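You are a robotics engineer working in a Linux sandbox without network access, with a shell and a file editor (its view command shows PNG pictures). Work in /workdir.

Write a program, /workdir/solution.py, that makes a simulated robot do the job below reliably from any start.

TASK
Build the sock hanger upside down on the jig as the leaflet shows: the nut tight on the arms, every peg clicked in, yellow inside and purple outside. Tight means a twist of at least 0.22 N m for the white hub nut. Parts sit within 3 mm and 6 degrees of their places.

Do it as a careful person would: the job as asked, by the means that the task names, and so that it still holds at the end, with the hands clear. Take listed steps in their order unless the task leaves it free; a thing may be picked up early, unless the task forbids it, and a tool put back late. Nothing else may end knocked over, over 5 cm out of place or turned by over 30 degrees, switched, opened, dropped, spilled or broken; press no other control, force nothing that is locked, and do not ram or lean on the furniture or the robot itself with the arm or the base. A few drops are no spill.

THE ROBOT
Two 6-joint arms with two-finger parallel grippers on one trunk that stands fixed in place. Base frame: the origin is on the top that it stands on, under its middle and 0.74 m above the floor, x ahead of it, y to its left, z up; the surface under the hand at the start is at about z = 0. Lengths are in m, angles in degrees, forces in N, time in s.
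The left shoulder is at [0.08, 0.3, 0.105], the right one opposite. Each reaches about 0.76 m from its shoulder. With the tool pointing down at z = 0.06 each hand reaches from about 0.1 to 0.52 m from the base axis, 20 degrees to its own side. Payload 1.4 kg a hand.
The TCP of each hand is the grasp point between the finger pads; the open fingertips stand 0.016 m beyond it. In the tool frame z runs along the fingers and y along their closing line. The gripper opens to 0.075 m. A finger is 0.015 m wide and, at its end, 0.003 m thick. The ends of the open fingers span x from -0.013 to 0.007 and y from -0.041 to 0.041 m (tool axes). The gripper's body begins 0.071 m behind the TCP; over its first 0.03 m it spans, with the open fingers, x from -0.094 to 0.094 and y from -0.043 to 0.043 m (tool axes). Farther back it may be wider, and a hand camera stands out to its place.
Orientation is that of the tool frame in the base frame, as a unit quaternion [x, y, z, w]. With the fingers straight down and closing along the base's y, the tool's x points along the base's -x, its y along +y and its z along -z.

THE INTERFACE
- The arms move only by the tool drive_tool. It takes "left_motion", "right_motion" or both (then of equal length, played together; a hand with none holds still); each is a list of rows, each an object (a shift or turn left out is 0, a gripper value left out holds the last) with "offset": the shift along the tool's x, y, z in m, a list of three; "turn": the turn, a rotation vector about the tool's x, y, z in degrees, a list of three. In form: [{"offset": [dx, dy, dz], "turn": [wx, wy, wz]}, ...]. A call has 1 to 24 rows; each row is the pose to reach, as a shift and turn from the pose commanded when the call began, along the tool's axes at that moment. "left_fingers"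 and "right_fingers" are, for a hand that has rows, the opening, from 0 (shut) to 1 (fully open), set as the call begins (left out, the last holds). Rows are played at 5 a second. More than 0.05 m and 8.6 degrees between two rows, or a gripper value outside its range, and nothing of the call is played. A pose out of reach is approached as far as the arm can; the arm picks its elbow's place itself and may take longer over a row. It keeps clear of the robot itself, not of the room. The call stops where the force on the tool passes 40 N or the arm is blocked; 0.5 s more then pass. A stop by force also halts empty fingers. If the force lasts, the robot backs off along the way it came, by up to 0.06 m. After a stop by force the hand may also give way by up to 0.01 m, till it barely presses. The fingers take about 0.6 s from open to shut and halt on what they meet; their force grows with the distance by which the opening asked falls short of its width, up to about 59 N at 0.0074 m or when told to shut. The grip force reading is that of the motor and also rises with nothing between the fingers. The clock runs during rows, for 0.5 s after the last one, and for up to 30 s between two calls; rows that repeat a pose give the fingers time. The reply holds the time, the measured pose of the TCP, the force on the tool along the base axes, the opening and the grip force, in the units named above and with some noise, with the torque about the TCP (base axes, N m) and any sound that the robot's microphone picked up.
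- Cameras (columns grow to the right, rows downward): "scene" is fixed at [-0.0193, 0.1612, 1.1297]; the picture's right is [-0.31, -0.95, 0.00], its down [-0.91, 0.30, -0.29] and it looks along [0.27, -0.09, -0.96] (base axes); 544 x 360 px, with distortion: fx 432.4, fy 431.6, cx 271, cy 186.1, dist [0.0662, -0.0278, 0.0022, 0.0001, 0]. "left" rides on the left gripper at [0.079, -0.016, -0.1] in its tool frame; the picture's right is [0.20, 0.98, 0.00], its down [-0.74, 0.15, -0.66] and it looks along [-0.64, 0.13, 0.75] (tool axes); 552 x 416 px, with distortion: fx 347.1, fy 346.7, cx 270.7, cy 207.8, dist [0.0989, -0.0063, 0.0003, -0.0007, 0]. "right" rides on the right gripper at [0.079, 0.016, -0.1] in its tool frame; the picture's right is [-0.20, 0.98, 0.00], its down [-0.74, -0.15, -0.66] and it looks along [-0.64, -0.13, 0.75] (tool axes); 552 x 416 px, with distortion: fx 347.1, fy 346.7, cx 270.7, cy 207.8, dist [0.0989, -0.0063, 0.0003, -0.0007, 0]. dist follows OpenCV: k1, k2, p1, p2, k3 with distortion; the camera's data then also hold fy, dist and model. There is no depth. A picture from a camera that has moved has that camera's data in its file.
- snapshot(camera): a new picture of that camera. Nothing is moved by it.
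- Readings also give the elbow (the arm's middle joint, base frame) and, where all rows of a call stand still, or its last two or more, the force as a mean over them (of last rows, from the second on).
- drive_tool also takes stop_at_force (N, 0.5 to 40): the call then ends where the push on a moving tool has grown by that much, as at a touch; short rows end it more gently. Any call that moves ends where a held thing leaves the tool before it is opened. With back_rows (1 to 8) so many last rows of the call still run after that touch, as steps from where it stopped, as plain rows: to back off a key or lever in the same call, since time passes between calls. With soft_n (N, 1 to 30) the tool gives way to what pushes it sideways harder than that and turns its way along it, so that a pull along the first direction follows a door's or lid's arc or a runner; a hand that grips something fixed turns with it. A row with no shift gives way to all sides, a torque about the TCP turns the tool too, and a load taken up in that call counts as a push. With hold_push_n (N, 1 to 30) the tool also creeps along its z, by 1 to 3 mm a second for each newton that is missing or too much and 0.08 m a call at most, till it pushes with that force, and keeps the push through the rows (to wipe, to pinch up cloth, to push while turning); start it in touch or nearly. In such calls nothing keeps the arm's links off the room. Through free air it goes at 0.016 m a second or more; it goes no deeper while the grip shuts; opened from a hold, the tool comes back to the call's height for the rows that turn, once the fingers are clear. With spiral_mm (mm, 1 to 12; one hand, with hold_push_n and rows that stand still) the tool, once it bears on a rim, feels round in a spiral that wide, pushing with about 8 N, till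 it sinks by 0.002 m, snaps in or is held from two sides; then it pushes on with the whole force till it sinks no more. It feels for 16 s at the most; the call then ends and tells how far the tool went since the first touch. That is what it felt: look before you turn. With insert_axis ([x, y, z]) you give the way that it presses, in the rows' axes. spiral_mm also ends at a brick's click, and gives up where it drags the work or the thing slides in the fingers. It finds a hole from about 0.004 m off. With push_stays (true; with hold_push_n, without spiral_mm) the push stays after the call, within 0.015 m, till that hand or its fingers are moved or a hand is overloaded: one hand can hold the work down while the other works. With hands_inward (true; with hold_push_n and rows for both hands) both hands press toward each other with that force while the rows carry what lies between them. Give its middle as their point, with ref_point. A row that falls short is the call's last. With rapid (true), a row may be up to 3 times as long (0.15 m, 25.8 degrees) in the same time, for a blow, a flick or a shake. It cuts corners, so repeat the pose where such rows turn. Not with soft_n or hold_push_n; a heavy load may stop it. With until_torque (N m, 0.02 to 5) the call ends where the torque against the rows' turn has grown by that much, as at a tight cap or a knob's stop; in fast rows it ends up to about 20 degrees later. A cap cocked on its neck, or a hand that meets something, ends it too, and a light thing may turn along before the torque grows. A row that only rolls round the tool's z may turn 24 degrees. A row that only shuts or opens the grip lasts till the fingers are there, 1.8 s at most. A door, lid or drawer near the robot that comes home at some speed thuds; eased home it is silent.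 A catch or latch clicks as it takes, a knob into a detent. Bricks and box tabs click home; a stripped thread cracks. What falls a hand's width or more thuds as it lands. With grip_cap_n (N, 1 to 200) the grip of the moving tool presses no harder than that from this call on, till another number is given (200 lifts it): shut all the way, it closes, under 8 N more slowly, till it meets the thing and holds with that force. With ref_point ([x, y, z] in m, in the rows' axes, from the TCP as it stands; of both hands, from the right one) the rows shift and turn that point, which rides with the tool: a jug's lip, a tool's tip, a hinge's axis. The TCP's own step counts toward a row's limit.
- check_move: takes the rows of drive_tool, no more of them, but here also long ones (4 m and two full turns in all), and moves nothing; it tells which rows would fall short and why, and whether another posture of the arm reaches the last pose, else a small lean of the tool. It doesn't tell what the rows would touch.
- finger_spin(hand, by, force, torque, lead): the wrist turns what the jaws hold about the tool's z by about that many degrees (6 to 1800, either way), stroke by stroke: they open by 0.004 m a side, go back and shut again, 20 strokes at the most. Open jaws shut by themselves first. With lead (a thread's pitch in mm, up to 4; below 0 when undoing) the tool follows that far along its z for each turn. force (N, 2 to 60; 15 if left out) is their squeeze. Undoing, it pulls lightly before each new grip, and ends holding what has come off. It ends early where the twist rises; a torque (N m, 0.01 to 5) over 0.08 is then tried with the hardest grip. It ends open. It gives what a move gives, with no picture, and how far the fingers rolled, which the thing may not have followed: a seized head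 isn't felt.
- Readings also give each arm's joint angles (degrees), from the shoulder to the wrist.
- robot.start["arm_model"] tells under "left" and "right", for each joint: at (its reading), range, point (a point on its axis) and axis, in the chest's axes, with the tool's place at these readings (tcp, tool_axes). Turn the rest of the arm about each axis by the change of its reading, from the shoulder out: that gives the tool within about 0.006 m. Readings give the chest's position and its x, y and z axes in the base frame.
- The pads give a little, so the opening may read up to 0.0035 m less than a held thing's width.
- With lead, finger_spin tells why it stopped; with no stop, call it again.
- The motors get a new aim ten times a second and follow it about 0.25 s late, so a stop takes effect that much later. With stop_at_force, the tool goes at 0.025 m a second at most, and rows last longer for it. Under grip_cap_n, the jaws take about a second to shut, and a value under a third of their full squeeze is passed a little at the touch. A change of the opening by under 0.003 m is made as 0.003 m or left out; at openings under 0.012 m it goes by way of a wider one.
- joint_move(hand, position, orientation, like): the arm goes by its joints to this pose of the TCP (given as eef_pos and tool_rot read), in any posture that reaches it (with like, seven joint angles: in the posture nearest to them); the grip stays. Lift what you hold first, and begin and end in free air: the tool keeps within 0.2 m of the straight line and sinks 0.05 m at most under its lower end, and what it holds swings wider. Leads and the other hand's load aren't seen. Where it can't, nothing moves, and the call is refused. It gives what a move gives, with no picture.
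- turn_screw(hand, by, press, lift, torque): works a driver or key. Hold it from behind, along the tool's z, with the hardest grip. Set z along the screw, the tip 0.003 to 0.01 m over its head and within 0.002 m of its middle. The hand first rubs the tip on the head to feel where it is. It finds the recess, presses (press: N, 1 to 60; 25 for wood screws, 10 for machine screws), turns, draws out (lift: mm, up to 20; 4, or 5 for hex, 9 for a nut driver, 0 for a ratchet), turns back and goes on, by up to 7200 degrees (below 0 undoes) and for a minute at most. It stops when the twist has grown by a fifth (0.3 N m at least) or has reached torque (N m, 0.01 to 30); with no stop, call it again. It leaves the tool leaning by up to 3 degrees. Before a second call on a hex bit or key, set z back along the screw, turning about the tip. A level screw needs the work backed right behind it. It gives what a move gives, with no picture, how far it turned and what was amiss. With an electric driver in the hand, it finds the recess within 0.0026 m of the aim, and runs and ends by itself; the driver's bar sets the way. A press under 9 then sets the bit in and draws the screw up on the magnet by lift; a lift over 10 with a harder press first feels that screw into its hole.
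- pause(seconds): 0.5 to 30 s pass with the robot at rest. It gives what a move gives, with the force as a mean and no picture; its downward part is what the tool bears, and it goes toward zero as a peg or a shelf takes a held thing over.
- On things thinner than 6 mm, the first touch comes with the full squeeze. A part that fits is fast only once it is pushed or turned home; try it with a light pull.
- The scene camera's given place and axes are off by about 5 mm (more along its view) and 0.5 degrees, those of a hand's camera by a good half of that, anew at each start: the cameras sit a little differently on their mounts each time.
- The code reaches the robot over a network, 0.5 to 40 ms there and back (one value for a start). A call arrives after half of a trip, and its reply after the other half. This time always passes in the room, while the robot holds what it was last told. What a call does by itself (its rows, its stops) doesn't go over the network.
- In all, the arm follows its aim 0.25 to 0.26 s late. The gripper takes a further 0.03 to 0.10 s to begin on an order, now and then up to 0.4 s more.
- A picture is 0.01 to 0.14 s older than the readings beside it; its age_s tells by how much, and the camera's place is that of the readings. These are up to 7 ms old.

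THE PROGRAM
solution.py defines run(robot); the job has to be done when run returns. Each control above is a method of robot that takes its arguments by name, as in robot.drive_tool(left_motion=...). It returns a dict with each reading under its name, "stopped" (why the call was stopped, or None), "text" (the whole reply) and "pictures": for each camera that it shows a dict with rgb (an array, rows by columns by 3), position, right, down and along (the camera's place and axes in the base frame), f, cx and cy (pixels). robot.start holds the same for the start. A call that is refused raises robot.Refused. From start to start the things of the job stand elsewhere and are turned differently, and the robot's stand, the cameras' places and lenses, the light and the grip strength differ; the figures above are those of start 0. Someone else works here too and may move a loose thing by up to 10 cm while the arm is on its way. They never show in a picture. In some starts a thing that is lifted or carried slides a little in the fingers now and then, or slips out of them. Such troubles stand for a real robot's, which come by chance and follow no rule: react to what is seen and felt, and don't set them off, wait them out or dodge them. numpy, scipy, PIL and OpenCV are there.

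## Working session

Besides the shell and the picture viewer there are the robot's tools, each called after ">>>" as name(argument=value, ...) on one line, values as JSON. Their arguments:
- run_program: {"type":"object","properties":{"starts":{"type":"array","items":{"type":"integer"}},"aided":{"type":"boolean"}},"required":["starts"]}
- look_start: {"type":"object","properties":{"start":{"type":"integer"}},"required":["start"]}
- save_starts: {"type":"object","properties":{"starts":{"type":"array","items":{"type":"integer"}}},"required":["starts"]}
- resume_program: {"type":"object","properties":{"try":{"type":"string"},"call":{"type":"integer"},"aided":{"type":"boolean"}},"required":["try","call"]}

Start 0 reads:
clock: 0.0
left_eef_pos: [0.3977, 0.2961, 0.1133]
left_tool_rot: [0.001, 1.0, -0.003, -0.011]
left_ft_force: [0.1, 0.3, -0.6]
left_moment: [0.01, 0.0, 0.01]
left_gripper_width: 0.075
left_grip_force: 0.0
left_joint angles: [0.4, 25.8, 0.0, 75.7, 79.7, 89.7, 0.4]
left_elbow: [0.195, 0.299, 0.343]
right_eef_pos: [0.3946, -0.2969, 0.1222]
right_tool_rot: [0.001, 1.0, 0.002, -0.023]
right_ft_force: [-0.8, -0.3, 0.3]
right_moment: [0.01, 0.02, 0.02]
right_gripper_width: 0.075
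right_grip_force: 0.0
right_joint angles: [0.4, 26.6, 0.0, 72.9, 83.2, 89.8, 0.5]
right_elbow: [0.1979, -0.2989, 0.341]
chest position: [0.0001, 0.0001, 0.1049]
chest axes: [[1.0, 0.0, 0.0], [0.0, 1.0, 0.0], [0.0, 0.0, 1.0]]
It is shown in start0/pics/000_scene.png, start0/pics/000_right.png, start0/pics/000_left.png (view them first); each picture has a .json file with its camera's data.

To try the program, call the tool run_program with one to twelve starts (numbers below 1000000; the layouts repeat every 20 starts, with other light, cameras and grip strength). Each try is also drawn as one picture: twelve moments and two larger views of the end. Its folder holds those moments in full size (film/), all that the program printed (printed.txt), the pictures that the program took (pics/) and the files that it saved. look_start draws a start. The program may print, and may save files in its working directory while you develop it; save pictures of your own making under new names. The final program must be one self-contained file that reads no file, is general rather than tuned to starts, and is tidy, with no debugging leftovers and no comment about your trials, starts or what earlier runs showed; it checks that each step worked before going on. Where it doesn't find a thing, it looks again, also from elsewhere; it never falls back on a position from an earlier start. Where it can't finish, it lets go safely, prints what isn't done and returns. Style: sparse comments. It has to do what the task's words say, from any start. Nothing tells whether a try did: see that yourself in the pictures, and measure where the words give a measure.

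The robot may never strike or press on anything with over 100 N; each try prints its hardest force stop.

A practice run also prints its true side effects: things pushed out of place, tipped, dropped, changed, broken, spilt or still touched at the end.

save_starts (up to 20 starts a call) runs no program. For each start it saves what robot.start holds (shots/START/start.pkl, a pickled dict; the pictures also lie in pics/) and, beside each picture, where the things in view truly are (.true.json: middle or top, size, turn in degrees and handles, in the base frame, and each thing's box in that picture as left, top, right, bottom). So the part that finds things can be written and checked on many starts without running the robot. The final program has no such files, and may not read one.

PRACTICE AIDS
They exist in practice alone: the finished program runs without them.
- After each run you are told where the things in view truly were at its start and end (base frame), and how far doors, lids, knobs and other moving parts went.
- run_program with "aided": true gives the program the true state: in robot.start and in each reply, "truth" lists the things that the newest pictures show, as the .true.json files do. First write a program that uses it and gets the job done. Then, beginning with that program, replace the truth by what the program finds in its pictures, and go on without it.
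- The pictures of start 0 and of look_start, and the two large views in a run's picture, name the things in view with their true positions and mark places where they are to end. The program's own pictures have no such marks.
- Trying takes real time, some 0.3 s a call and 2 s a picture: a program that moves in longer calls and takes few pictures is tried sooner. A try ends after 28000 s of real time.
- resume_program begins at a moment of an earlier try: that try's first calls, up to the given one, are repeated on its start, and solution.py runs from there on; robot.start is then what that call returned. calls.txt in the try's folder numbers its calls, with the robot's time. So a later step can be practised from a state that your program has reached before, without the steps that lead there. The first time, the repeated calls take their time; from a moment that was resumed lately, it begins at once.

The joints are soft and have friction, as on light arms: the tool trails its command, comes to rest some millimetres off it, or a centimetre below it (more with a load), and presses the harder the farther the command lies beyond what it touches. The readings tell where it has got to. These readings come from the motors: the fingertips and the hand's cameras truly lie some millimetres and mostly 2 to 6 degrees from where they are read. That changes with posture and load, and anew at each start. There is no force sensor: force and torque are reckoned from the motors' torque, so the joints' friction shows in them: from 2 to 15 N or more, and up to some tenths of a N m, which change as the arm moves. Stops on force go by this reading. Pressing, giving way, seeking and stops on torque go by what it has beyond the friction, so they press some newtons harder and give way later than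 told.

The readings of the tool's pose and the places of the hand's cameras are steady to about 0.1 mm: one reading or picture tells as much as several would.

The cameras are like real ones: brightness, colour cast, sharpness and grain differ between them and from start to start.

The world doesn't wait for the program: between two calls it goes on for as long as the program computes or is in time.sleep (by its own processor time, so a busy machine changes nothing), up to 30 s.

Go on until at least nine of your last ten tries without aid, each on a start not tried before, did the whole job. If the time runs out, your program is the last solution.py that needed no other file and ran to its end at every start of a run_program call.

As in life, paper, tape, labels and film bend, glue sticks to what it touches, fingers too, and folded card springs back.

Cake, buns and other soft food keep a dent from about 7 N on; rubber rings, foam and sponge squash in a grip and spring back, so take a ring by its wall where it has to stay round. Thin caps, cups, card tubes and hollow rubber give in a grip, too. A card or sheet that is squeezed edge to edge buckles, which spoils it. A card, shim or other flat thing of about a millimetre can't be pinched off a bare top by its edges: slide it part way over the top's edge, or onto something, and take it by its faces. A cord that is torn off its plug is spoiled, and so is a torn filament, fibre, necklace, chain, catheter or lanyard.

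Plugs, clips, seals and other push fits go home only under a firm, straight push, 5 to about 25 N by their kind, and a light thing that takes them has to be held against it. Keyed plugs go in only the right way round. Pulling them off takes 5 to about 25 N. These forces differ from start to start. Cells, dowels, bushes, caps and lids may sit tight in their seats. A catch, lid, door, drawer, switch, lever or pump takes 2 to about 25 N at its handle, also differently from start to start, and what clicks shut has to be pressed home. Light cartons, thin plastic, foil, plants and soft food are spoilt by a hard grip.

```bash
cd /workdir; ls -laR . | head -50; cat start0/pics/*.json; nproc; free -g; python3 -c "import cv2, numpy, scipy, sys; print(cv2.__version__, numpy.__version__, scipy.__version__, sys.version)"
```

```text
.:
total 16
drwxr-xr-x  4 agent agent 4096 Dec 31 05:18 .
drwxr-xr-x 22 root  root  4096 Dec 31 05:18 ..
drwxr-xr-x  2 agent agent 4096 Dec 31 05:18 pics
drwxr-xr-x  3 agent agent 4096 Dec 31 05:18 start0

./pics:
total 8
drwxr-xr-x 2 agent agent 4096 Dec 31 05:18 .
drwxr-xr-x 4 agent agent 4096 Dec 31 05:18 ..

./start0:
total 12
drwxr-xr-x 3 agent agent 4096 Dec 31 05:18 .
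drwxr-xr-x 4 agent agent 4096 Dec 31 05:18 ..
drwxr-xr-x 2 agent agent 4096 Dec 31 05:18 pics

./start0/pics:
total 776
drwxr-xr-x 2 agent agent   4096 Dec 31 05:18 .
drwxr-xr-x 3 agent agent   4096 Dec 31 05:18 ..
-rw-r--r-- 1 agent agent    276 Jan  1  1970 000_left.json
-rw-r--r-- 1 agent agent 224268 Jan  1  1970 000_left.png
-rw-r--r-- 1 agent agent    279 Jan  1  1970 000_right.json
-rw-r--r-- 1 agent agent 254644 Jan  1  1970 000_right.png
-rw-r--r-- 1 agent agent    278 Jan  1  1970 000_scene.json
-rw-r--r-- 1 agent agent 289453 Jan  1  1970 000_scene.png
{"position": [0.321, 0.2803, 0.2148], "right": [-0.2011, 0.9796, -0.0012], "down": [0.7526, 0.1553, 0.6398], "along": [0.627, 0.1277, -0.7685], "f": 347.1, "cx": 270.7, "cy": 207.8, "fy": 346.7, "dist": [0.0989, -0.0063, 0.0003, -0.0007, 0], "model": "radial", "age_s": 0.032}{"position": [0.3203, -0.2802, 0.2256], "right": [0.2059, 0.9785, -0.006], "down": [0.7673, -0.1578, 0.6215], "along": [0.6072, -0.1325, -0.7834], "f": 347.1, "cx": 270.7, "cy": 207.8, "fy": 346.7, "dist": [0.0989, -0.0063, 0.0003, -0.0007, 0], "model": "radial", "age_s": 0.028}{"position": [-0.0193, 0.1612, 1.1297], "right": [-0.3149, -0.9491, 0.0], "down": [-0.9095, 0.3017, -0.2861], "along": [0.2716, -0.0901, -0.9582], "f": 432.4, "cx": 271.0, "cy": 186.1, "fy": 431.6, "dist": [0.0662, -0.0278, 0.0022, 0.0001, 0], "model": "radial", "age_s": 0.026}2
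               total        used        free      shared  buff/cache   available
Mem:               3           0           3           0           0           3
Swap:              0           0           0
4.12.0 2.3.5 1.16.1 3.13.15 (main, Aug  5 2026, 12:25:43) [GCC 15.3.0]
```

View /workdir/start0/pics/000_scene.png

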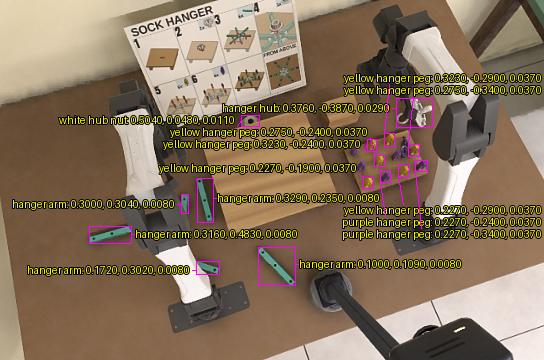

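View /workdir/start0/pics/000_right.png

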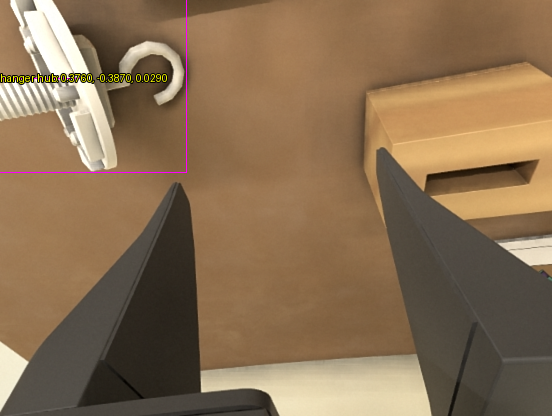

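View /workdir/start0/pics/000_left.png

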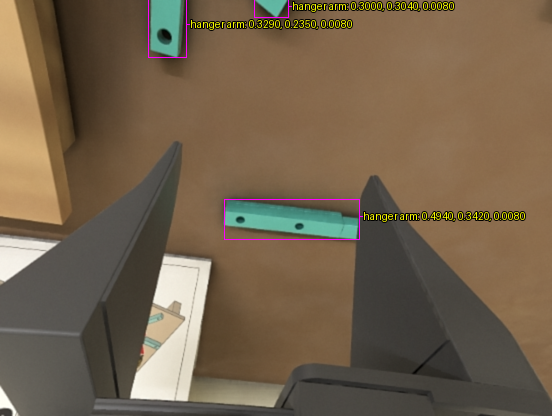

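>>> save_starts(starts=[0,1,2,3,4,5,6,7,8,9,10,11,12,13,14,15,16,17,18,19])

```text
shots/0: start.pkl, pics/000_scene.true.json, pics/000_right.true.json, pics/000_left.true.json
shots/1: start.pkl, pics/000_scene.true.json, pics/000_right.true.json, pics/000_left.true.json
shots/2: start.pkl, pics/000_scene.true.json, pics/000_right.true.json, pics/000_left.true.json
shots/3: start.pkl, pics/000_scene.true.json, pics/000_right.true.json, pics/000_left.true.json
shots/4: start.pkl, pics/000_scene.true.json, pics/000_right.true.json, pics/000_left.true.json
shots/5: start.pkl, pics/000_scene.true.json, pics/000_right.true.json, pics/000_left.true.json
shots/6: start.pkl, pics/000_scene.true.json, pics/000_right.true.json, pics/000_left.true.json
shots/7: start.pkl, pics/000_scene.true.json, pics/000_right.true.json, pics/000_left.true.json
shots/8: start.pkl, pics/000_scene.true.json, pics/000_right.true.json, pics/000_left.true.json
shots/9: start.pkl, pics/000_scene.true.json, pics/000_right.true.json, pics/000_left.true.json
shots/10: start.pkl, pics/000_scene.true.json, pics/000_right.true.json, pics/000_left.true.json
shots/11: start.pkl, pics/000_scene.true.json, pics/000_right.true.json, pics/000_left.true.json
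shots/12: start.pkl, pics/000_scene.true.json, pics/000_right.true.json, pics/000_left.true.json
shots/13: start.pkl, pics/000_scene.true.json, pics/000_right.true.json, pics/000_left.true.json
shots/14: start.pkl, pics/000_scene.true.json, pics/000_right.true.json, pics/000_left.true.json
shots/15: start.pkl, pics/000_scene.true.json, pics/000_right.true.json, pics/000_left.true.json
shots/16: start.pkl, pics/000_scene.true.json, pics/000_right.true.json, pics/000_left.true.json
shots/17: start.pkl, pics/000_scene.true.json, pics/000_right.true.json, pics/000_left.true.json
shots/18: start.pkl, pics/000_scene.true.json, pics/000_right.true.json, pics/000_left.true.json
shots/19: start.pkl, pics/000_scene.true.json, pics/000_right.true.json, pics/000_left.true.json
```

>>> look_start(start=0)

```text
clock: 0.0
left_eef_pos: [0.3977, 0.2961, 0.1133]
left_tool_rot: [0.001, 1.0, -0.003, -0.011]
left_ft_force: [0.1, 0.3, -0.6]
left_moment: [0.01, 0.0, 0.01]
left_gripper_width: 0.075
left_grip_force: 0.0
left_joint angles: [0.4, 25.8, 0.0, 75.7, 79.7, 89.7, 0.4]
left_elbow: [0.195, 0.299, 0.343]
right_eef_pos: [0.3946, -0.2969, 0.1222]
right_tool_rot: [0.001, 1.0, 0.002, -0.023]
right_ft_force: [-0.8, -0.3, 0.3]
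right_moment: [0.01, 0.02, 0.02]
right_gripper_width: 0.075
right_grip_force: 0.0
right_joint angles: [0.4, 26.6, 0.0, 72.9, 83.2, 89.8, 0.5]
right_elbow: [0.1979, -0.2989, 0.341]
chest position: [0.0001, 0.0001, 0.1049]
chest axes: [[1.0, 0.0, 0.0], [0.0, 1.0, 0.0], [0.0, 0.0, 1.0]]
pictures: runs/002_start0/pics/000_scene.png, runs/002_start0/pics/000_right.png, runs/002_start0/pics/000_left.png
```

```bash
cd /workdir; ls -R shots/0; for f in shots/0/pics/*.true.json; do echo $f; python3 -c "
import json,sys
d=json.load(open('$f'))
if isinstance(d,dict):
    for k,v in d.items():
        if isinstance(v,list):
            print(k)
            for x in v: print('  ',x)
        else: print(k,v)
else:
    for x in d: print(x)
"; done; python3 -c "
import pickle
d=pickle.load(open('shots/0/start.pkl','rb'))
for k,v in d.items():
    if k=='pictures':
        for c,p in v.items(): print(c,{a:(b.shape if hasattr(b,'shape') else b) for a,b in p.items()})
    else: print(k,repr(v))
"
```

```text
shots/0:
pics
start.pkl

shots/0/pics:
000_left.json
000_left.png
000_left.true.json
000_right.json
000_right.png
000_right.true.json
000_scene.json
000_scene.png
000_scene.true.json
shots/0/pics/000_left.true.json
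time_s 0.0
things
   {'name': 'hanger hub', 'centre': [0.376, -0.387, 0.029], 'size': [0.084, 0.084, 0.099], 'yaw': 163.0, 'tilt': 55, 'foot_top_z': [-0.039, 0.098]}
   {'name': 'hanger arm', 'centre': [0.1, 0.109, 0.008], 'size': [0.123, 0.014, 0.015], 'yaw': 26.0, 'tilt': 0, 'foot_top_z': [0.0, 0.015]}
   {'name': 'hanger arm', 'centre': [0.329, 0.235, 0.008], 'size': [0.123, 0.014, 0.015], 'yaw': 178.0, 'tilt': 0, 'foot_top_z': [0.0, 0.015], 'box': [148, -4, 186, 57]}
   {'name': 'hanger arm', 'centre': [0.3, 0.304, 0.008], 'size': [0.123, 0.014, 0.015], 'yaw': -22.0, 'tilt': 0, 'foot_top_z': [0.0, 0.015], 'box': [254, -1, 288, 17]}
   {'name': 'hanger arm', 'centre': [0.316, 0.483, 0.008], 'size': [0.123, 0.014, 0.015], 'yaw': 88.0, 'tilt': 0, 'foot_top_z': [0.0, 0.015]}
   {'name': 'hanger arm', 'centre': [0.494, 0.342, 0.008], 'size': [0.123, 0.014, 0.015], 'yaw': -86.0, 'tilt': 0, 'foot_top_z': [0.0, 0.015], 'box': [224, 199, 359, 239]}
   {'name': 'hanger arm', 'centre': [0.172, 0.302, 0.008], 'size': [0.123, 0.014, 0.015], 'yaw': 54.0, 'tilt': 0, 'foot_top_z': [0.0, 0.015]}
   {'name': 'white hub nut', 'centre': [0.504, 0.048, 0.011], 'size': [0.054, 0.054, 0.022], 'yaw': 153.0, 'tilt': 0, 'foot_top_z': [0.0, 0.022]}
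   {'name': 'yellow hanger peg', 'centre': [0.227, -0.19, 0.037], 'size': [0.017, 0.013, 0.062], 'yaw': -90.0, 'tilt': 0, 'foot_top_z': [0.007, 0.068]}
   {'name': 'yellow hanger peg', 'centre': [0.275, -0.24, 0.037], 'size': [0.017, 0.013, 0.062], 'yaw': -90.0, 'tilt': 0, 'foot_top_z': [0.007, 0.068]}
   {'name': 'yellow hanger peg', 'centre': [0.227, -0.29, 0.037], 'size': [0.017, 0.013, 0.062], 'yaw': -90.0, 'tilt': 0, 'foot_top_z': [0.007, 0.068]}
   {'name': 'yellow hanger peg', 'centre': [0.275, -0.34, 0.037], 'size': [0.017, 0.013, 0.062], 'yaw': -90.0, 'tilt': 0, 'foot_top_z': [0.007, 0.068]}
   {'name': 'yellow hanger peg', 'centre': [0.323, -0.24, 0.037], 'size': [0.017, 0.013, 0.062], 'yaw': -90.0, 'tilt': 0, 'foot_top_z': [0.007, 0.068]}
   {'name': 'yellow hanger peg', 'centre': [0.323, -0.29, 0.037], 'size': [0.017, 0.013, 0.062], 'yaw': -90.0, 'tilt': 0, 'foot_top_z': [0.007, 0.068]}
   {'name': 'purple hanger peg', 'centre': [0.227, -0.24, 0.037], 'size': [0.017, 0.013, 0.062], 'yaw': -90.0, 'tilt': 0, 'foot_top_z': [0.007, 0.068]}
   {'name': 'purple hanger peg', 'centre': [0.227, -0.34, 0.037], 'size': [0.017, 0.013, 0.062], 'yaw': -90.0, 'tilt': 0, 'foot_top_z': [0.007, 0.068]}
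shots/0/pics/000_right.true.json
time_s 0.0
things
   {'name': 'hanger hub', 'centre': [0.376, -0.387, 0.029], 'size': [0.084, 0.084, 0.099], 'yaw': 163.0, 'tilt': 55, 'foot_top_z': [-0.039, 0.098], 'box': [-21, -12, 186, 172]}
   {'name': 'hanger arm', 'centre': [0.1, 0.109, 0.008], 'size': [0.123, 0.014, 0.015], 'yaw': 26.0, 'tilt': 0, 'foot_top_z': [0.0, 0.015]}
   {'name': 'hanger arm', 'centre': [0.329, 0.235, 0.008], 'size': [0.123, 0.014, 0.015], 'yaw': 178.0, 'tilt': 0, 'foot_top_z': [0.0, 0.015]}
   {'name': 'hanger arm', 'centre': [0.3, 0.304, 0.008], 'size': [0.123, 0.014, 0.015], 'yaw': -22.0, 'tilt': 0, 'foot_top_z': [0.0, 0.015]}
   {'name': 'hanger arm', 'centre': [0.316, 0.483, 0.008], 'size': [0.123, 0.014, 0.015], 'yaw': 88.0, 'tilt': 0, 'foot_top_z': [0.0, 0.015]}
   {'name': 'hanger arm', 'centre': [0.494, 0.342, 0.008], 'size': [0.123, 0.014, 0.015], 'yaw': -86.0, 'tilt': 0, 'foot_top_z': [0.0, 0.015]}
   {'name': 'hanger arm', 'centre': [0.172, 0.302, 0.008], 'size': [0.123, 0.014, 0.015], 'yaw': 54.0, 'tilt': 0, 'foot_top_z': [0.0, 0.015]}
   {'name': 'white hub nut', 'centre': [0.504, 0.048, 0.011], 'size': [0.054, 0.054, 0.022], 'yaw': 153.0, 'tilt': 0, 'foot_top_z': [0.0, 0.022]}
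   {'name': 'yellow hanger peg', 'centre': [0.227, -0.19, 0.037], 'size': [0.017, 0.013, 0.062], 'yaw': -90.0, 'tilt': 0, 'foot_top_z': [0.007, 0.068]}
   {'name': 'yellow hanger peg', 'centre': [0.275, -0.24, 0.037], 'size': [0.017, 0.013, 0.062], 'yaw': -90.0, 'tilt': 0, 'foot_top_z': [0.007, 0.068]}
   {'name': 'yellow hanger peg', 'centre': [0.227, -0.29, 0.037], 'size': [0.017, 0.013, 0.062], 'yaw': -90.0, 'tilt': 0, 'foot_top_z': [0.007, 0.068]}
   {'name': 'yellow hanger peg', 'centre': [0.275, -0.34, 0.037], 'size': [0.017, 0.013, 0.062], 'yaw': -90.0, 'tilt': 0, 'foot_top_z': [0.007, 0.068]}
   {'name': 'yellow hanger peg', 'centre': [0.323, -0.24, 0.037], 'size': [0.017, 0.013, 0.062], 'yaw': -90.0, 'tilt': 0, 'foot_top_z': [0.007, 0.068]}
   {'name': 'yellow hanger peg', 'centre': [0.323, -0.29, 0.037], 'size': [0.017, 0.013, 0.062], 'yaw': -90.0, 'tilt': 0, 'foot_top_z': [0.007, 0.068]}
   {'name': 'purple hanger peg', 'centre': [0.227, -0.24, 0.037], 'size': [0.017, 0.013, 0.062], 'yaw': -90.0, 'tilt': 0, 'foot_top_z': [0.007, 0.068]}
   {'name': 'purple hanger peg', 'centre': [0.227, -0.34, 0.037], 'size': [0.017, 0.013, 0.062], 'yaw': -90.0, 'tilt': 0, 'foot_top_z': [0.007, 0.068]}
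shots/0/pics/000_scene.true.json
time_s 0.0
things
   {'name': 'hanger hub', 'centre': [0.376, -0.387, 0.029], 'size': [0.084, 0.084, 0.099], 'yaw': 163.0, 'tilt': 55, 'foot_top_z': [-0.039, 0.098], 'box': [396, 98, 432, 127]}
   {'name': 'hanger arm', 'centre': [0.1, 0.109, 0.008], 'size': [0.123, 0.014, 0.015], 'yaw': 26.0, 'tilt': 0, 'foot_top_z': [0.0, 0.015], 'box': [258, 247, 295, 285]}
   {'name': 'hanger arm', 'centre': [0.329, 0.235, 0.008], 'size': [0.123, 0.014, 0.015], 'yaw': 178.0, 'tilt': 0, 'foot_top_z': [0.0, 0.015], 'box': [197, 178, 213, 222]}
   {'name': 'hanger arm', 'centre': [0.3, 0.304, 0.008], 'size': [0.123, 0.014, 0.015], 'yaw': -22.0, 'tilt': 0, 'foot_top_z': [0.0, 0.015], 'box': [181, 194, 188, 213]}
   {'name': 'hanger arm', 'centre': [0.316, 0.483, 0.008], 'size': [0.123, 0.014, 0.015], 'yaw': 88.0, 'tilt': 0, 'foot_top_z': [0.0, 0.015], 'box': [89, 226, 131, 243]}
   {'name': 'hanger arm', 'centre': [0.494, 0.342, 0.008], 'size': [0.123, 0.014, 0.015], 'yaw': -86.0, 'tilt': 0, 'foot_top_z': [0.0, 0.015]}
   {'name': 'hanger arm', 'centre': [0.172, 0.302, 0.008], 'size': [0.123, 0.014, 0.015], 'yaw': 54.0, 'tilt': 0, 'foot_top_z': [0.0, 0.015], 'box': [196, 261, 219, 274]}
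   {'name': 'white hub nut', 'centre': [0.504, 0.048, 0.011], 'size': [0.054, 0.054, 0.022], 'yaw': 153.0, 'tilt': 0, 'foot_top_z': [0.0, 0.022], 'box': [241, 115, 259, 126]}
   {'name': 'yellow hanger peg', 'centre': [0.227, -0.19, 0.037], 'size': [0.017, 0.013, 0.062], 'yaw': -90.0, 'tilt': 0, 'foot_top_z': [0.007, 0.068], 'box': [363, 177, 373, 188]}
   {'name': 'yellow hanger peg', 'centre': [0.275, -0.24, 0.037], 'size': [0.017, 0.013, 0.062], 'yaw': -90.0, 'tilt': 0, 'foot_top_z': [0.007, 0.068], 'box': [374, 155, 384, 166]}
   {'name': 'yellow hanger peg', 'centre': [0.227, -0.29, 0.037], 'size': [0.017, 0.013, 0.062], 'yaw': -90.0, 'tilt': 0, 'foot_top_z': [0.007, 0.068], 'box': [398, 165, 409, 176]}
   {'name': 'yellow hanger peg', 'centre': [0.275, -0.34, 0.037], 'size': [0.017, 0.013, 0.062], 'yaw': -90.0, 'tilt': 0, 'foot_top_z': [0.007, 0.068], 'box': [408, 144, 419, 156]}
   {'name': 'yellow hanger peg', 'centre': [0.323, -0.24, 0.037], 'size': [0.017, 0.013, 0.062], 'yaw': -90.0, 'tilt': 0, 'foot_top_z': [0.007, 0.068], 'box': [367, 139, 376, 151]}
   {'name': 'yellow hanger peg', 'centre': [0.323, -0.29, 0.037], 'size': [0.017, 0.013, 0.062], 'yaw': -90.0, 'tilt': 0, 'foot_top_z': [0.007, 0.068], 'box': [384, 133, 394, 146]}
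   {'name': 'purple hanger peg', 'centre': [0.227, -0.24, 0.037], 'size': [0.017, 0.013, 0.062], 'yaw': -90.0, 'tilt': 0, 'foot_top_z': [0.007, 0.068], 'box': [380, 171, 390, 182]}
   {'name': 'purple hanger peg', 'centre': [0.227, -0.34, 0.037], 'size': [0.017, 0.013, 0.062], 'yaw': -90.0, 'tilt': 0, 'foot_top_z': [0.007, 0.068], 'box': [415, 160, 427, 171]}
stopped None
text 'clock: 0.0\nleft_eef_pos: [0.3977, 0.2961, 0.1133]\nleft_tool_rot: [0.001, 1.0, -0.003, -0.011]\nleft_ft_force: [0.1, 0.3, -0.6]\nleft_moment: [0.01, 0.0, 0.01]\nleft_gripper_width: 0.075\nleft_grip_force: 0.0\nleft_joint angles: [0.4, 25.8, 0.0, 75.7, 79.7, 89.7, 0.4]\nleft_elbow: [0.195, 0.299, 0.343]\nright_eef_pos: [0.3946, -0.2969, 0.1222]\nright_tool_rot: [0.001, 1.0, 0.002, -0.023]\nright_ft_force: [-0.8, -0.3, 0.3]\nright_moment: [0.01, 0.02, 0.02]\nright_gripper_width: 0.075\nright_grip_force: 0.0\nright_joint angles: [0.4, 26.6, 0.0, 72.9, 83.2, 89.8, 0.5]\nright_elbow: [0.1979, -0.2989, 0.341]\nchest position: [0.0001, 0.0001, 0.1049]\nchest axes: [[1.0, 0.0, 0.0], [0.0, 1.0, 0.0], [0.0, 0.0, 1.0]]'
clock 0.0
left_eef_pos [0.3977, 0.2961, 0.1133]
left_tool_rot [0.001, 1.0, -0.003, -0.011]
left_ft_force [0.1, 0.3, -0.6]
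left_moment [0.01, 0.0, 0.01]
left_gripper_width 0.075
left_grip_force 0.0
left_joint angles [0.4, 25.8, 0.0, 75.7, 79.7, 89.7, 0.4]
left_elbow [0.195, 0.299, 0.343]
right_eef_pos [0.3946, -0.2969, 0.1222]
right_tool_rot [0.001, 1.0, 0.002, -0.023]
right_ft_force [-0.8, -0.3, 0.3]
right_moment [0.01, 0.02, 0.02]
right_gripper_width 0.075
right_grip_force 0.0
right_joint angles [0.4, 26.6, 0.0, 72.9, 83.2, 89.8, 0.5]
right_elbow [0.1979, -0.2989, 0.341]
chest position [0.0001, 0.0001, 0.1049]
chest axes [[1.0, 0.0, 0.0], [0.0, 1.0, 0.0], [0.0, 0.0, 1.0]]
scene {'position': (3,), 'right': (3,), 'down': (3,), 'along': (3,), 'f': 432.4, 'cx': 271.0, 'cy': 186.1, 'fy': 431.6, 'dist': (5,), 'model': 'radial', 'age_s': 0.026, 'rgb': (360, 544, 3)}
right {'position': (3,), 'right': (3,), 'down': (3,), 'along': (3,), 'f': 347.1, 'cx': 270.7, 'cy': 207.8, 'fy': 346.7, 'dist': (5,), 'model': 'radial', 'age_s': 0.028, 'rgb': (416, 552, 3)}
left {'position': (3,), 'right': (3,), 'down': (3,), 'along': (3,), 'f': 347.1, 'cx': 270.7, 'cy': 207.8, 'fy': 346.7, 'dist': (5,), 'model': 'radial', 'age_s': 0.032, 'rgb': (416, 552, 3)}
arm_model {'left': {'at': [0.43, 25.8, 0.0, 75.71, 79.72, 89.67, 0.38], 'range': [[-148.0, 173.0], [-88.0, 118.0], [0.0, 0.0], [2.0, 175.0], [-88.0, 88.0], [2.0, 178.0], [-118.0, 118.0]], 'point': [[0.06, 0.3, -0.0409], [0.08, 0.2998, 0.0], [0.08, 0.2998, 0.0], [0.1949, 0.299, 0.2377], [0.447, 0.297, 0.2476], [0.4849, 0.2968, 0.1728], [0.4446, 0.2969, 0.1383]], 'axis': [[0.0, 0.0, -1.0], [0.0076, 1.0, 0.0], [0.0, 0.0, 0.0], [0.0076, 1.0, 0.0], [0.0076, 1.0, 0.0], [0.9997, -0.0076, -0.0215], [0.0215, 0.0056, 0.9998]], 'slides': [False, False, False, False, False, False, False], 'tcp': [0.3978, 0.2962, 0.0083], 'tool_axes': [[-0.9998, 0.0009, 0.0215], [0.0008, 1.0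, -0.0056], [-0.0215, -0.0056, -0.9998]]}, 'right': {'at': [0.39, 26.59, 0.0, 72.86, 83.18, 89.77, 0.53], 'range': [[-148.0, 173.0], [-88.0, 118.0], [0.0, 0.0], [2.0, 175.0], [-88.0, 88.0], [2.0, 178.0], [-118.0, 118.0]], 'point': [[0.06, -0.3, -0.0409], [0.08, -0.2998, 0.0], [0.08, -0.2998, 0.0], [0.1982, -0.299, 0.2361], [0.4497, -0.2973, 0.2551], [0.4858, -0.2971, 0.1794], [0.4447, -0.2973, 0.1459]], 'axis': [[0.0, 0.0, 1.0], [-0.0068, 1.0, 0.0], [0.0, 0.0, 0.0], [-0.0068, 1.0, 0.0], [-0.0068, 1.0, 0.0], [-0.9989, -0.0068, 0.0458], [-0.0458, 0.0036, -0.9989]], 'slides': [False, False, False, False, False, False, False], 'tcp': [0.3947, -0.2967, 0.0171], 'tool_axes': [[-0.9989, 0.0024, 0.0458], [0.0026, 1.0, 0.0035], [-0.0458, 0.0036, -0.9989]]}}
```

```bash
cd /workdir; mkdir -p v; python3 -c "
import cv2
im=cv2.imread('shots/0/pics/000_scene.png')
cv2.imwrite('v/a.png',cv2.resize(im,None,fx=3,fy=3,interpolation=cv2.INTER_CUBIC))
"
```

```text
(no output)
```

View /workdir/v/a.png

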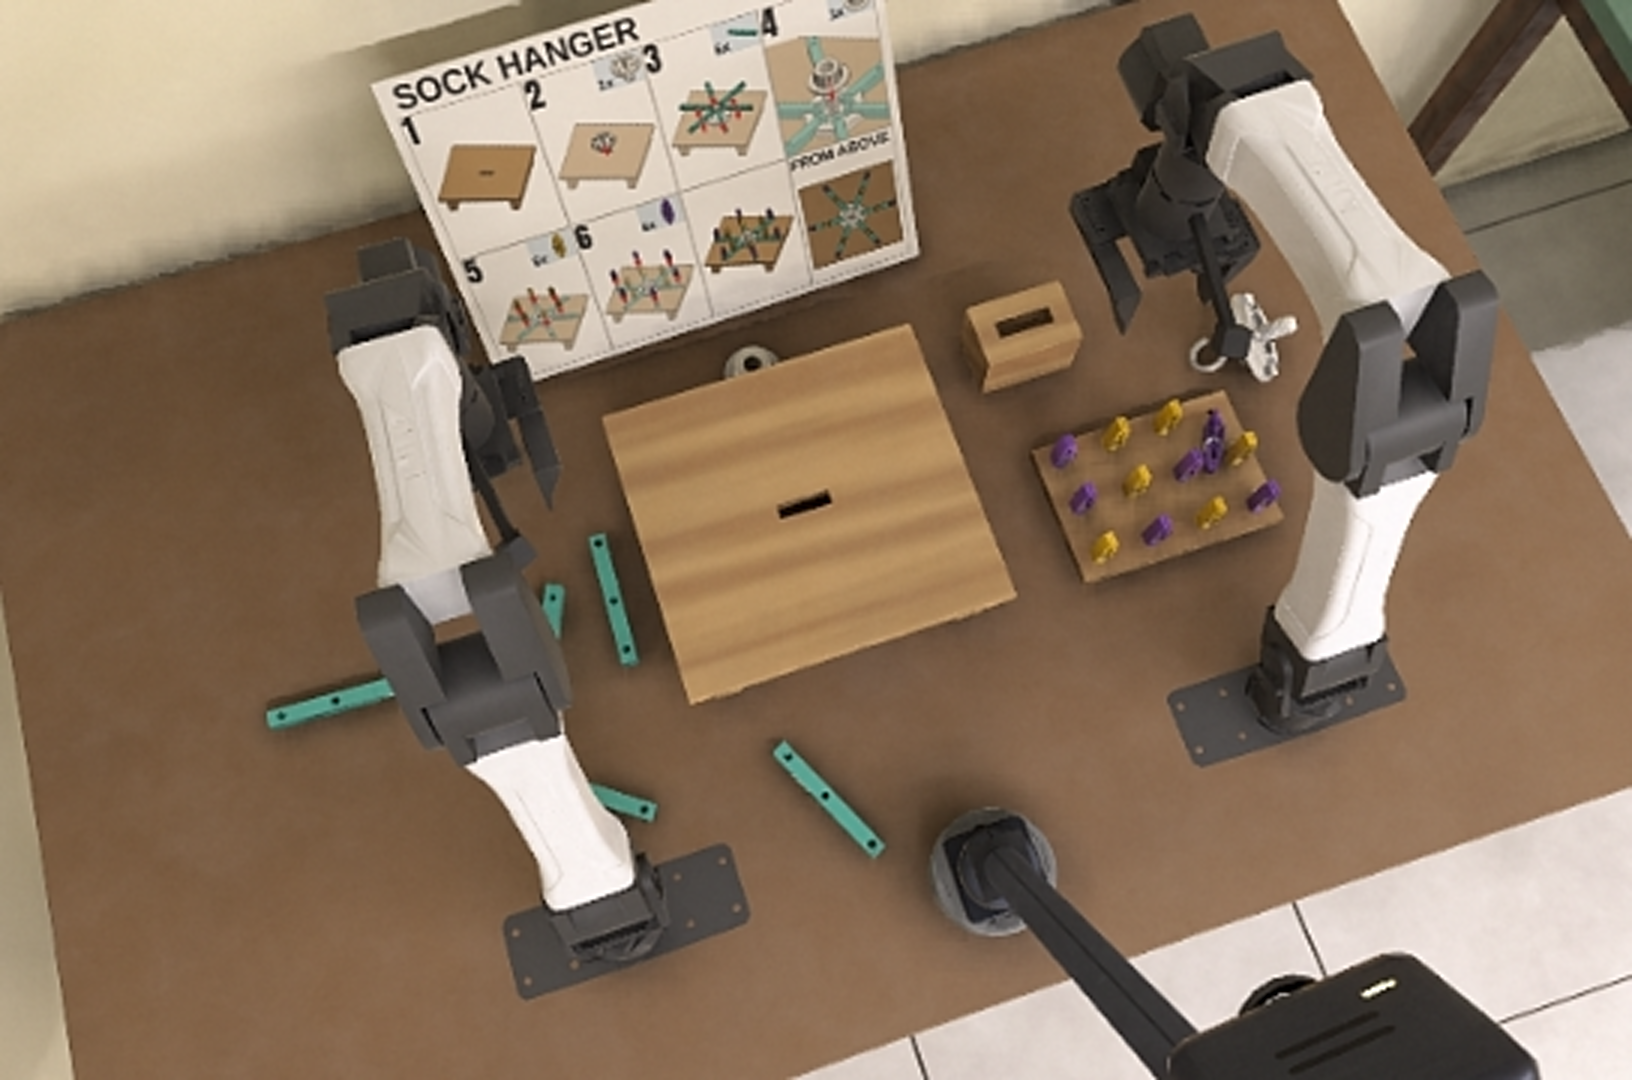

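```bash
cd /workdir; python3 -c "
import cv2, numpy as np
for k in range(0,20,4):
    ims=[cv2.resize(cv2.imread(f'shots/{i}/pics/000_scene.png'),(900,596),interpolation=cv2.INTER_CUBIC) for i in range(k,k+4)]
    for i,im in enumerate(ims): cv2.putText(im,str(k+i),(10,40),0,1.3,(0,0,255),3)
    cv2.imwrite(f'v/m{k}.png',np.vstack([np.hstack(ims[:2]),np.hstack(ims[2:])]))
import json
for i in range(20):
    d=json.load(open(f'shots/{i}/pics/000_scene.true.json'))
    print(i, cv2.imread(f'shots/{i}/pics/000_scene.png').shape, cv2.imread(f'shots/{i}/pics/000_left.png').shape, len(d['things']), [k for k in d if k not in ('things','time_s')])
    for t in d['things']:
        if 'peg' in t['name'] and t['tilt']==0: continue
        print('   ',t['name'],t['centre'],t['yaw'],t['tilt'], t['size'] if i<3 else '')
"
```

```text
0 (360, 544, 3) (416, 552, 3) 16 []
    hanger hub [0.376, -0.387, 0.029] 163.0 55 [0.084, 0.084, 0.099]
    hanger arm [0.1, 0.109, 0.008] 26.0 0 [0.123, 0.014, 0.015]
    hanger arm [0.329, 0.235, 0.008] 178.0 0 [0.123, 0.014, 0.015]
    hanger arm [0.3, 0.304, 0.008] -22.0 0 [0.123, 0.014, 0.015]
    hanger arm [0.316, 0.483, 0.008] 88.0 0 [0.123, 0.014, 0.015]
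    hanger arm [0.494, 0.342, 0.008] -86.0 0 [0.123, 0.014, 0.015]
    hanger arm [0.172, 0.302, 0.008] 54.0 0 [0.123, 0.014, 0.015]
    white hub nut [0.504, 0.048, 0.011] 153.0 0 [0.054, 0.054, 0.022]
1 (360, 544, 3) (416, 552, 3) 16 []
    hanger hub [0.573, 0.049, 0.03] -85.0 57 [0.084, 0.084, 0.099]
    hanger arm [0.173, 0.436, 0.008] 9.0 0 [0.123, 0.014, 0.015]
    hanger arm [0.568, 0.54, 0.008] -101.0 0 [0.123, 0.014, 0.015]
    hanger arm [0.151, 0.611, 0.008] -166.0 0 [0.123, 0.014, 0.015]
    hanger arm [0.44, 0.564, 0.008] 97.0 0 [0.123, 0.014, 0.015]
    hanger arm [0.244, 0.705, 0.008] -20.0 0 [0.123, 0.014, 0.015]
    hanger arm [0.363, 0.608, 0.008] -89.0 0 [0.123, 0.014, 0.015]
    white hub nut [0.237, -0.116, 0.011] 29.0 0 [0.054, 0.054, 0.022]
2 (360, 544, 3) (416, 552, 3) 16 []
    hanger hub [0.495, -0.245, 0.056] -90.0 0 [0.084, 0.084, 0.099]
    hanger arm [0.245, 0.248, 0.008] 80.0 0 [0.123, 0.014, 0.015]
    hanger arm [0.215, 0.014, 0.008] -140.0 0 [0.123, 0.014, 0.015]
    hanger arm [0.438, 0.224, 0.008] 135.0 0 [0.123, 0.014, 0.015]
    hanger arm [0.353, 0.213, 0.008] 80.0 0 [0.123, 0.014, 0.015]
    hanger arm [0.443, 0.415, 0.008] 16.0 0 [0.123, 0.014, 0.015]
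    hanger arm [0.573, 0.316, 0.008] -111.0 0 [0.123, 0.014, 0.015]
    white hub nut [0.459, -0.44, 0.011] 70.0 0 [0.054, 0.054, 0.022]
3 (360, 544, 3) (416, 552, 3) 16 []
    hanger hub [0.495, -0.095, 0.056] -90.0 0 
    hanger arm [0.602, 0.422, 0.008] 100.0 0 
    hanger arm [0.372, 0.479, 0.008] 73.0 0 
    hanger arm [0.28, 0.554, 0.008] -77.0 0 
    hanger arm [0.516, 0.435, 0.008] -131.0 0 
    hanger arm [0.211, 0.313, 0.008] 118.0 0 
    hanger arm [0.47, 0.337, 0.008] -163.0 0 
    white hub nut [0.142, -0.176, 0.011] -77.0 0 
4 (360, 544, 3) (416, 552, 3) 16 []
    hanger hub [0.434, -0.271, 0.041] -78.0 139 
    hanger arm [0.282, 0.274, 0.008] 119.0 0 
    hanger arm [0.124, 0.215, 0.008] 90.0 0 
    hanger arm [0.506, 0.335, 0.008] -169.0 0 
    hanger arm [0.44, 0.242, 0.008] 1.0 0 
    hanger arm [0.381, 0.455, 0.008] 10.0 0 
    white hub nut [0.65, -0.242, 0.011] -3.0 0 
5 (360, 544, 3) (416, 552, 3) 16 []
    hanger hub [0.395, -0.145, 0.056] -90.0 0 
    hanger arm [0.134, 0.287, 0.008] -96.0 0 
    hanger arm [0.105, 0.43, 0.008] 164.0 0 
    hanger arm [0.456, 0.228, 0.008] 80.0 0 
    hanger arm [0.492, 0.422, 0.008] -166.0 0 
    hanger arm [0.39, 0.458, 0.008] -94.0 0 
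    white hub nut [0.439, -0.283, 0.011] 136.0 0 
6 (360, 544, 3) (416, 552, 3) 16 []
    hanger hub [0.184, -0.183, 0.041] 32.0 139 
    hanger arm [0.276, 0.284, 0.008] 27.0 0 
    hanger arm [0.624, 0.404, 0.008] -35.0 0 
    hanger arm [0.328, 0.415, 0.008] 124.0 0 
    hanger arm [0.534, 0.553, 0.008] 26.0 0 
    hanger arm [0.678, 0.3, 0.008] -154.0 0 
    hanger arm [0.773, 0.269, 0.008] -128.0 0 
    white hub nut [0.213, -0.233, 0.011] -131.0 0 
7 (360, 544, 3) (416, 552, 3) 16 []
    hanger hub [0.524, -0.078, 0.041] -130.0 139 
    hanger arm [0.191, 0.523, 0.008] 95.0 0 
    hanger arm [0.319, 0.293, 0.008] 23.0 0 
    hanger arm [0.156, 0.066, 0.008] 64.0 0 
    hanger arm [0.242, 0.44, 0.008] -75.0 0 
    hanger arm [0.389, 0.437, 0.008] -82.0 0 
    hanger arm [0.482, 0.346, 0.008] 0.0 0 
    white hub nut [0.528, -0.29, 0.011] -3.0 0 
8 (360, 544, 3) (416, 552, 3) 16 []
    hanger hub [0.26, -0.342, 0.041] -5.0 139 
    hanger arm [0.484, 0.574, 0.008] -49.0 0 
    hanger arm [0.437, 0.328, 0.008] -26.0 0 
    hanger arm [0.406, 0.432, 0.008] -48.0 0 
    hanger arm [0.178, 0.455, 0.008] -125.0 0 
    hanger arm [0.292, 0.435, 0.008] 79.0 0 
    hanger arm [0.219, 0.314, 0.008] -7.0 0 
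    white hub nut [0.169, -0.121, 0.011] 28.0 0 
9 (360, 544, 3) (416, 552, 3) 16 []
    hanger hub [0.183, -0.238, 0.041] 47.0 139 
    hanger arm [0.533, 0.587, 0.008] 167.0 0 
    hanger arm [0.643, 0.494, 0.008] -110.0 0 
    hanger arm [0.622, 0.308, 0.008] 139.0 0 
    hanger arm [0.335, 0.501, 0.008] 108.0 0 
    hanger arm [0.725, 0.23, 0.008] -141.0 0 
    hanger arm [0.782, 0.352, 0.008] 55.0 0 
    white hub nut [0.086, -0.146, 0.011] -43.0 0 
10 (360, 544, 3) (416, 552, 3) 16 []
    hanger hub [0.615, -0.246, 0.041] -144.0 139 
    hanger arm [0.437, 0.386, 0.008] 135.0 0 
    hanger arm [0.213, 0.179, 0.008] -14.0 0 
    hanger arm [0.551, 0.343, 0.008] -121.0 0 
    hanger arm [0.292, 0.331, 0.008] -163.0 0 
    hanger arm [0.352, 0.486, 0.008] 104.0 0 
    hanger arm [0.584, 0.536, 0.008] 52.0 0 
    white hub nut [0.155, -0.12, 0.011] -22.0 0 
11 (360, 544, 3) (416, 552, 3) 16 []
    hanger hub [0.056, -0.141, 0.041] -1.0 139 
    hanger arm [0.256, 0.187, 0.008] -116.0 0 
    hanger arm [0.361, 0.185, 0.008] 87.0 0 
    hanger arm [0.353, 0.367, 0.008] -81.0 0 
    hanger arm [0.48, 0.199, 0.008] -75.0 0 
    hanger arm [0.147, 0.094, 0.008] 142.0 0 
    hanger arm [0.626, 0.227, 0.008] 53.0 0 
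    white hub nut [0.491, -0.416, 0.011] 95.0 0 
12 (360, 544, 3) (416, 552, 3) 16 []
    hanger hub [0.163, 0.217, 0.041] -79.0 139 
    hanger arm [0.182, 0.289, 0.008] 113.0 0 
    hanger arm [0.578, 0.472, 0.008] -79.0 0 
    hanger arm [0.448, 0.496, 0.008] -80.0 0 
    hanger arm [0.087, 0.494, 0.008] -30.0 0 
    hanger arm [0.51, 0.521, 0.008] -95.0 0 
    white hub nut [0.515, -0.148, 0.011] 139.0 0 
13 (360, 544, 3) (416, 552, 3) 16 []
    hanger hub [0.454, -0.235, 0.029] -27.0 55 
    hanger arm [0.202, 0.29, 0.008] -133.0 0 
    hanger arm [0.288, 0.421, 0.008] -85.0 0 
    hanger arm [0.348, 0.449, 0.008] -86.0 0 
    hanger arm [0.43, 0.293, 0.008] 8.0 0 
    hanger arm [0.476, 0.516, 0.008] 101.0 0 
    hanger arm [0.556, 0.384, 0.008] 60.0 0 
    white hub nut [0.679, -0.189, 0.011] 166.0 0 
14 (360, 544, 3) (416, 552, 3) 16 []
    hanger hub [0.571, -0.184, 0.029] -80.0 55 
    hanger arm [0.13, 0.046, 0.008] 84.0 0 
    hanger arm [0.312, 0.427, 0.008] -22.0 0 
    hanger arm [0.244, 0.271, 0.008] -135.0 0 
    hanger arm [0.339, 0.296, 0.008] 102.0 0 
    hanger arm [0.546, 0.375, 0.008] 136.0 0 
    hanger arm [0.445, 0.333, 0.008] 86.0 0 
    white hub nut [0.166, -0.366, 0.011] -131.0 0 
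15 (360, 544, 3) (416, 552, 3) 16 []
    hanger hub [0.366, -0.322, 0.041] 18.0 139 
    hanger arm [0.278, 0.354, 0.008] 49.0 0 
    hanger arm [0.437, 0.354, 0.008] -75.0 0 
    hanger arm [0.133, 0.337, 0.008] -87.0 0 
    hanger arm [0.16, 0.188, 0.008] 54.0 0 
    hanger arm [0.535, 0.464, 0.008] 177.0 0 
    hanger arm [0.26, 0.518, 0.008] 158.0 0 
    white hub nut [0.233, -0.385, 0.011] 143.0 0 
16 (360, 544, 3) (416, 552, 3) 16 []
    hanger hub [0.534, -0.187, 0.029] -163.0 55 
    hanger arm [0.327, 0.382, 0.008] 2.0 0 
    hanger arm [0.187, 0.233, 0.008] -32.0 0 
    hanger arm [0.179, 0.544, 0.008] -101.0 0 
    hanger arm [0.462, 0.318, 0.008] 177.0 0 
    hanger arm [0.435, 0.521, 0.008] 143.0 0 
    hanger arm [0.517, 0.507, 0.008] 87.0 0 
    white hub nut [0.154, -0.265, 0.011] 27.0 0 
17 (360, 544, 3) (416, 552, 3) 16 []
    hanger hub [0.583, -0.231, 0.029] -80.0 55 
    hanger arm [0.248, 0.42, 0.008] 87.0 0 
    hanger arm [0.169, 0.182, 0.008] -137.0 0 
    hanger arm [0.445, 0.406, 0.008] 157.0 0 
    hanger arm [0.328, 0.324, 0.008] -70.0 0 
    hanger arm [0.431, 0.245, 0.008] -143.0 0 
    hanger arm [0.569, 0.297, 0.008] -100.0 0 
    white hub nut [0.428, -0.396, 0.011] 88.0 0 
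18 (360, 544, 3) (416, 552, 3) 16 []
    hanger hub [0.611, -0.382, 0.041] 123.0 139 
    hanger arm [0.147, 0.043, 0.008] -158.0 0 
    hanger arm [0.342, 0.369, 0.008] -36.0 0 
    hanger arm [0.168, 0.164, 0.008] -112.0 0 
    hanger arm [0.431, 0.205, 0.008] 28.0 0 
    hanger arm [0.452, 0.405, 0.008] 107.0 0 
    white hub nut [0.315, -0.502, 0.011] 25.0 0 
19 (360, 544, 3) (416, 552, 3) 16 []
    hanger hub [0.532, -0.221, 0.055] -90.0 4 
    hanger arm [0.288, 0.412, 0.008] 112.0 0 
    hanger arm [0.454, 0.272, 0.008] -160.0 0 
    hanger arm [0.304, 0.171, 0.008] 176.0 0 
    hanger arm [0.553, 0.116, 0.008] 104.0 0 
    hanger arm [0.57, 0.337, 0.008] 95.0 0 
    hanger arm [0.209, 0.267, 0.008] -33.0 0 
    white hub nut [0.666, -0.25, 0.011] -151.0 0 
```

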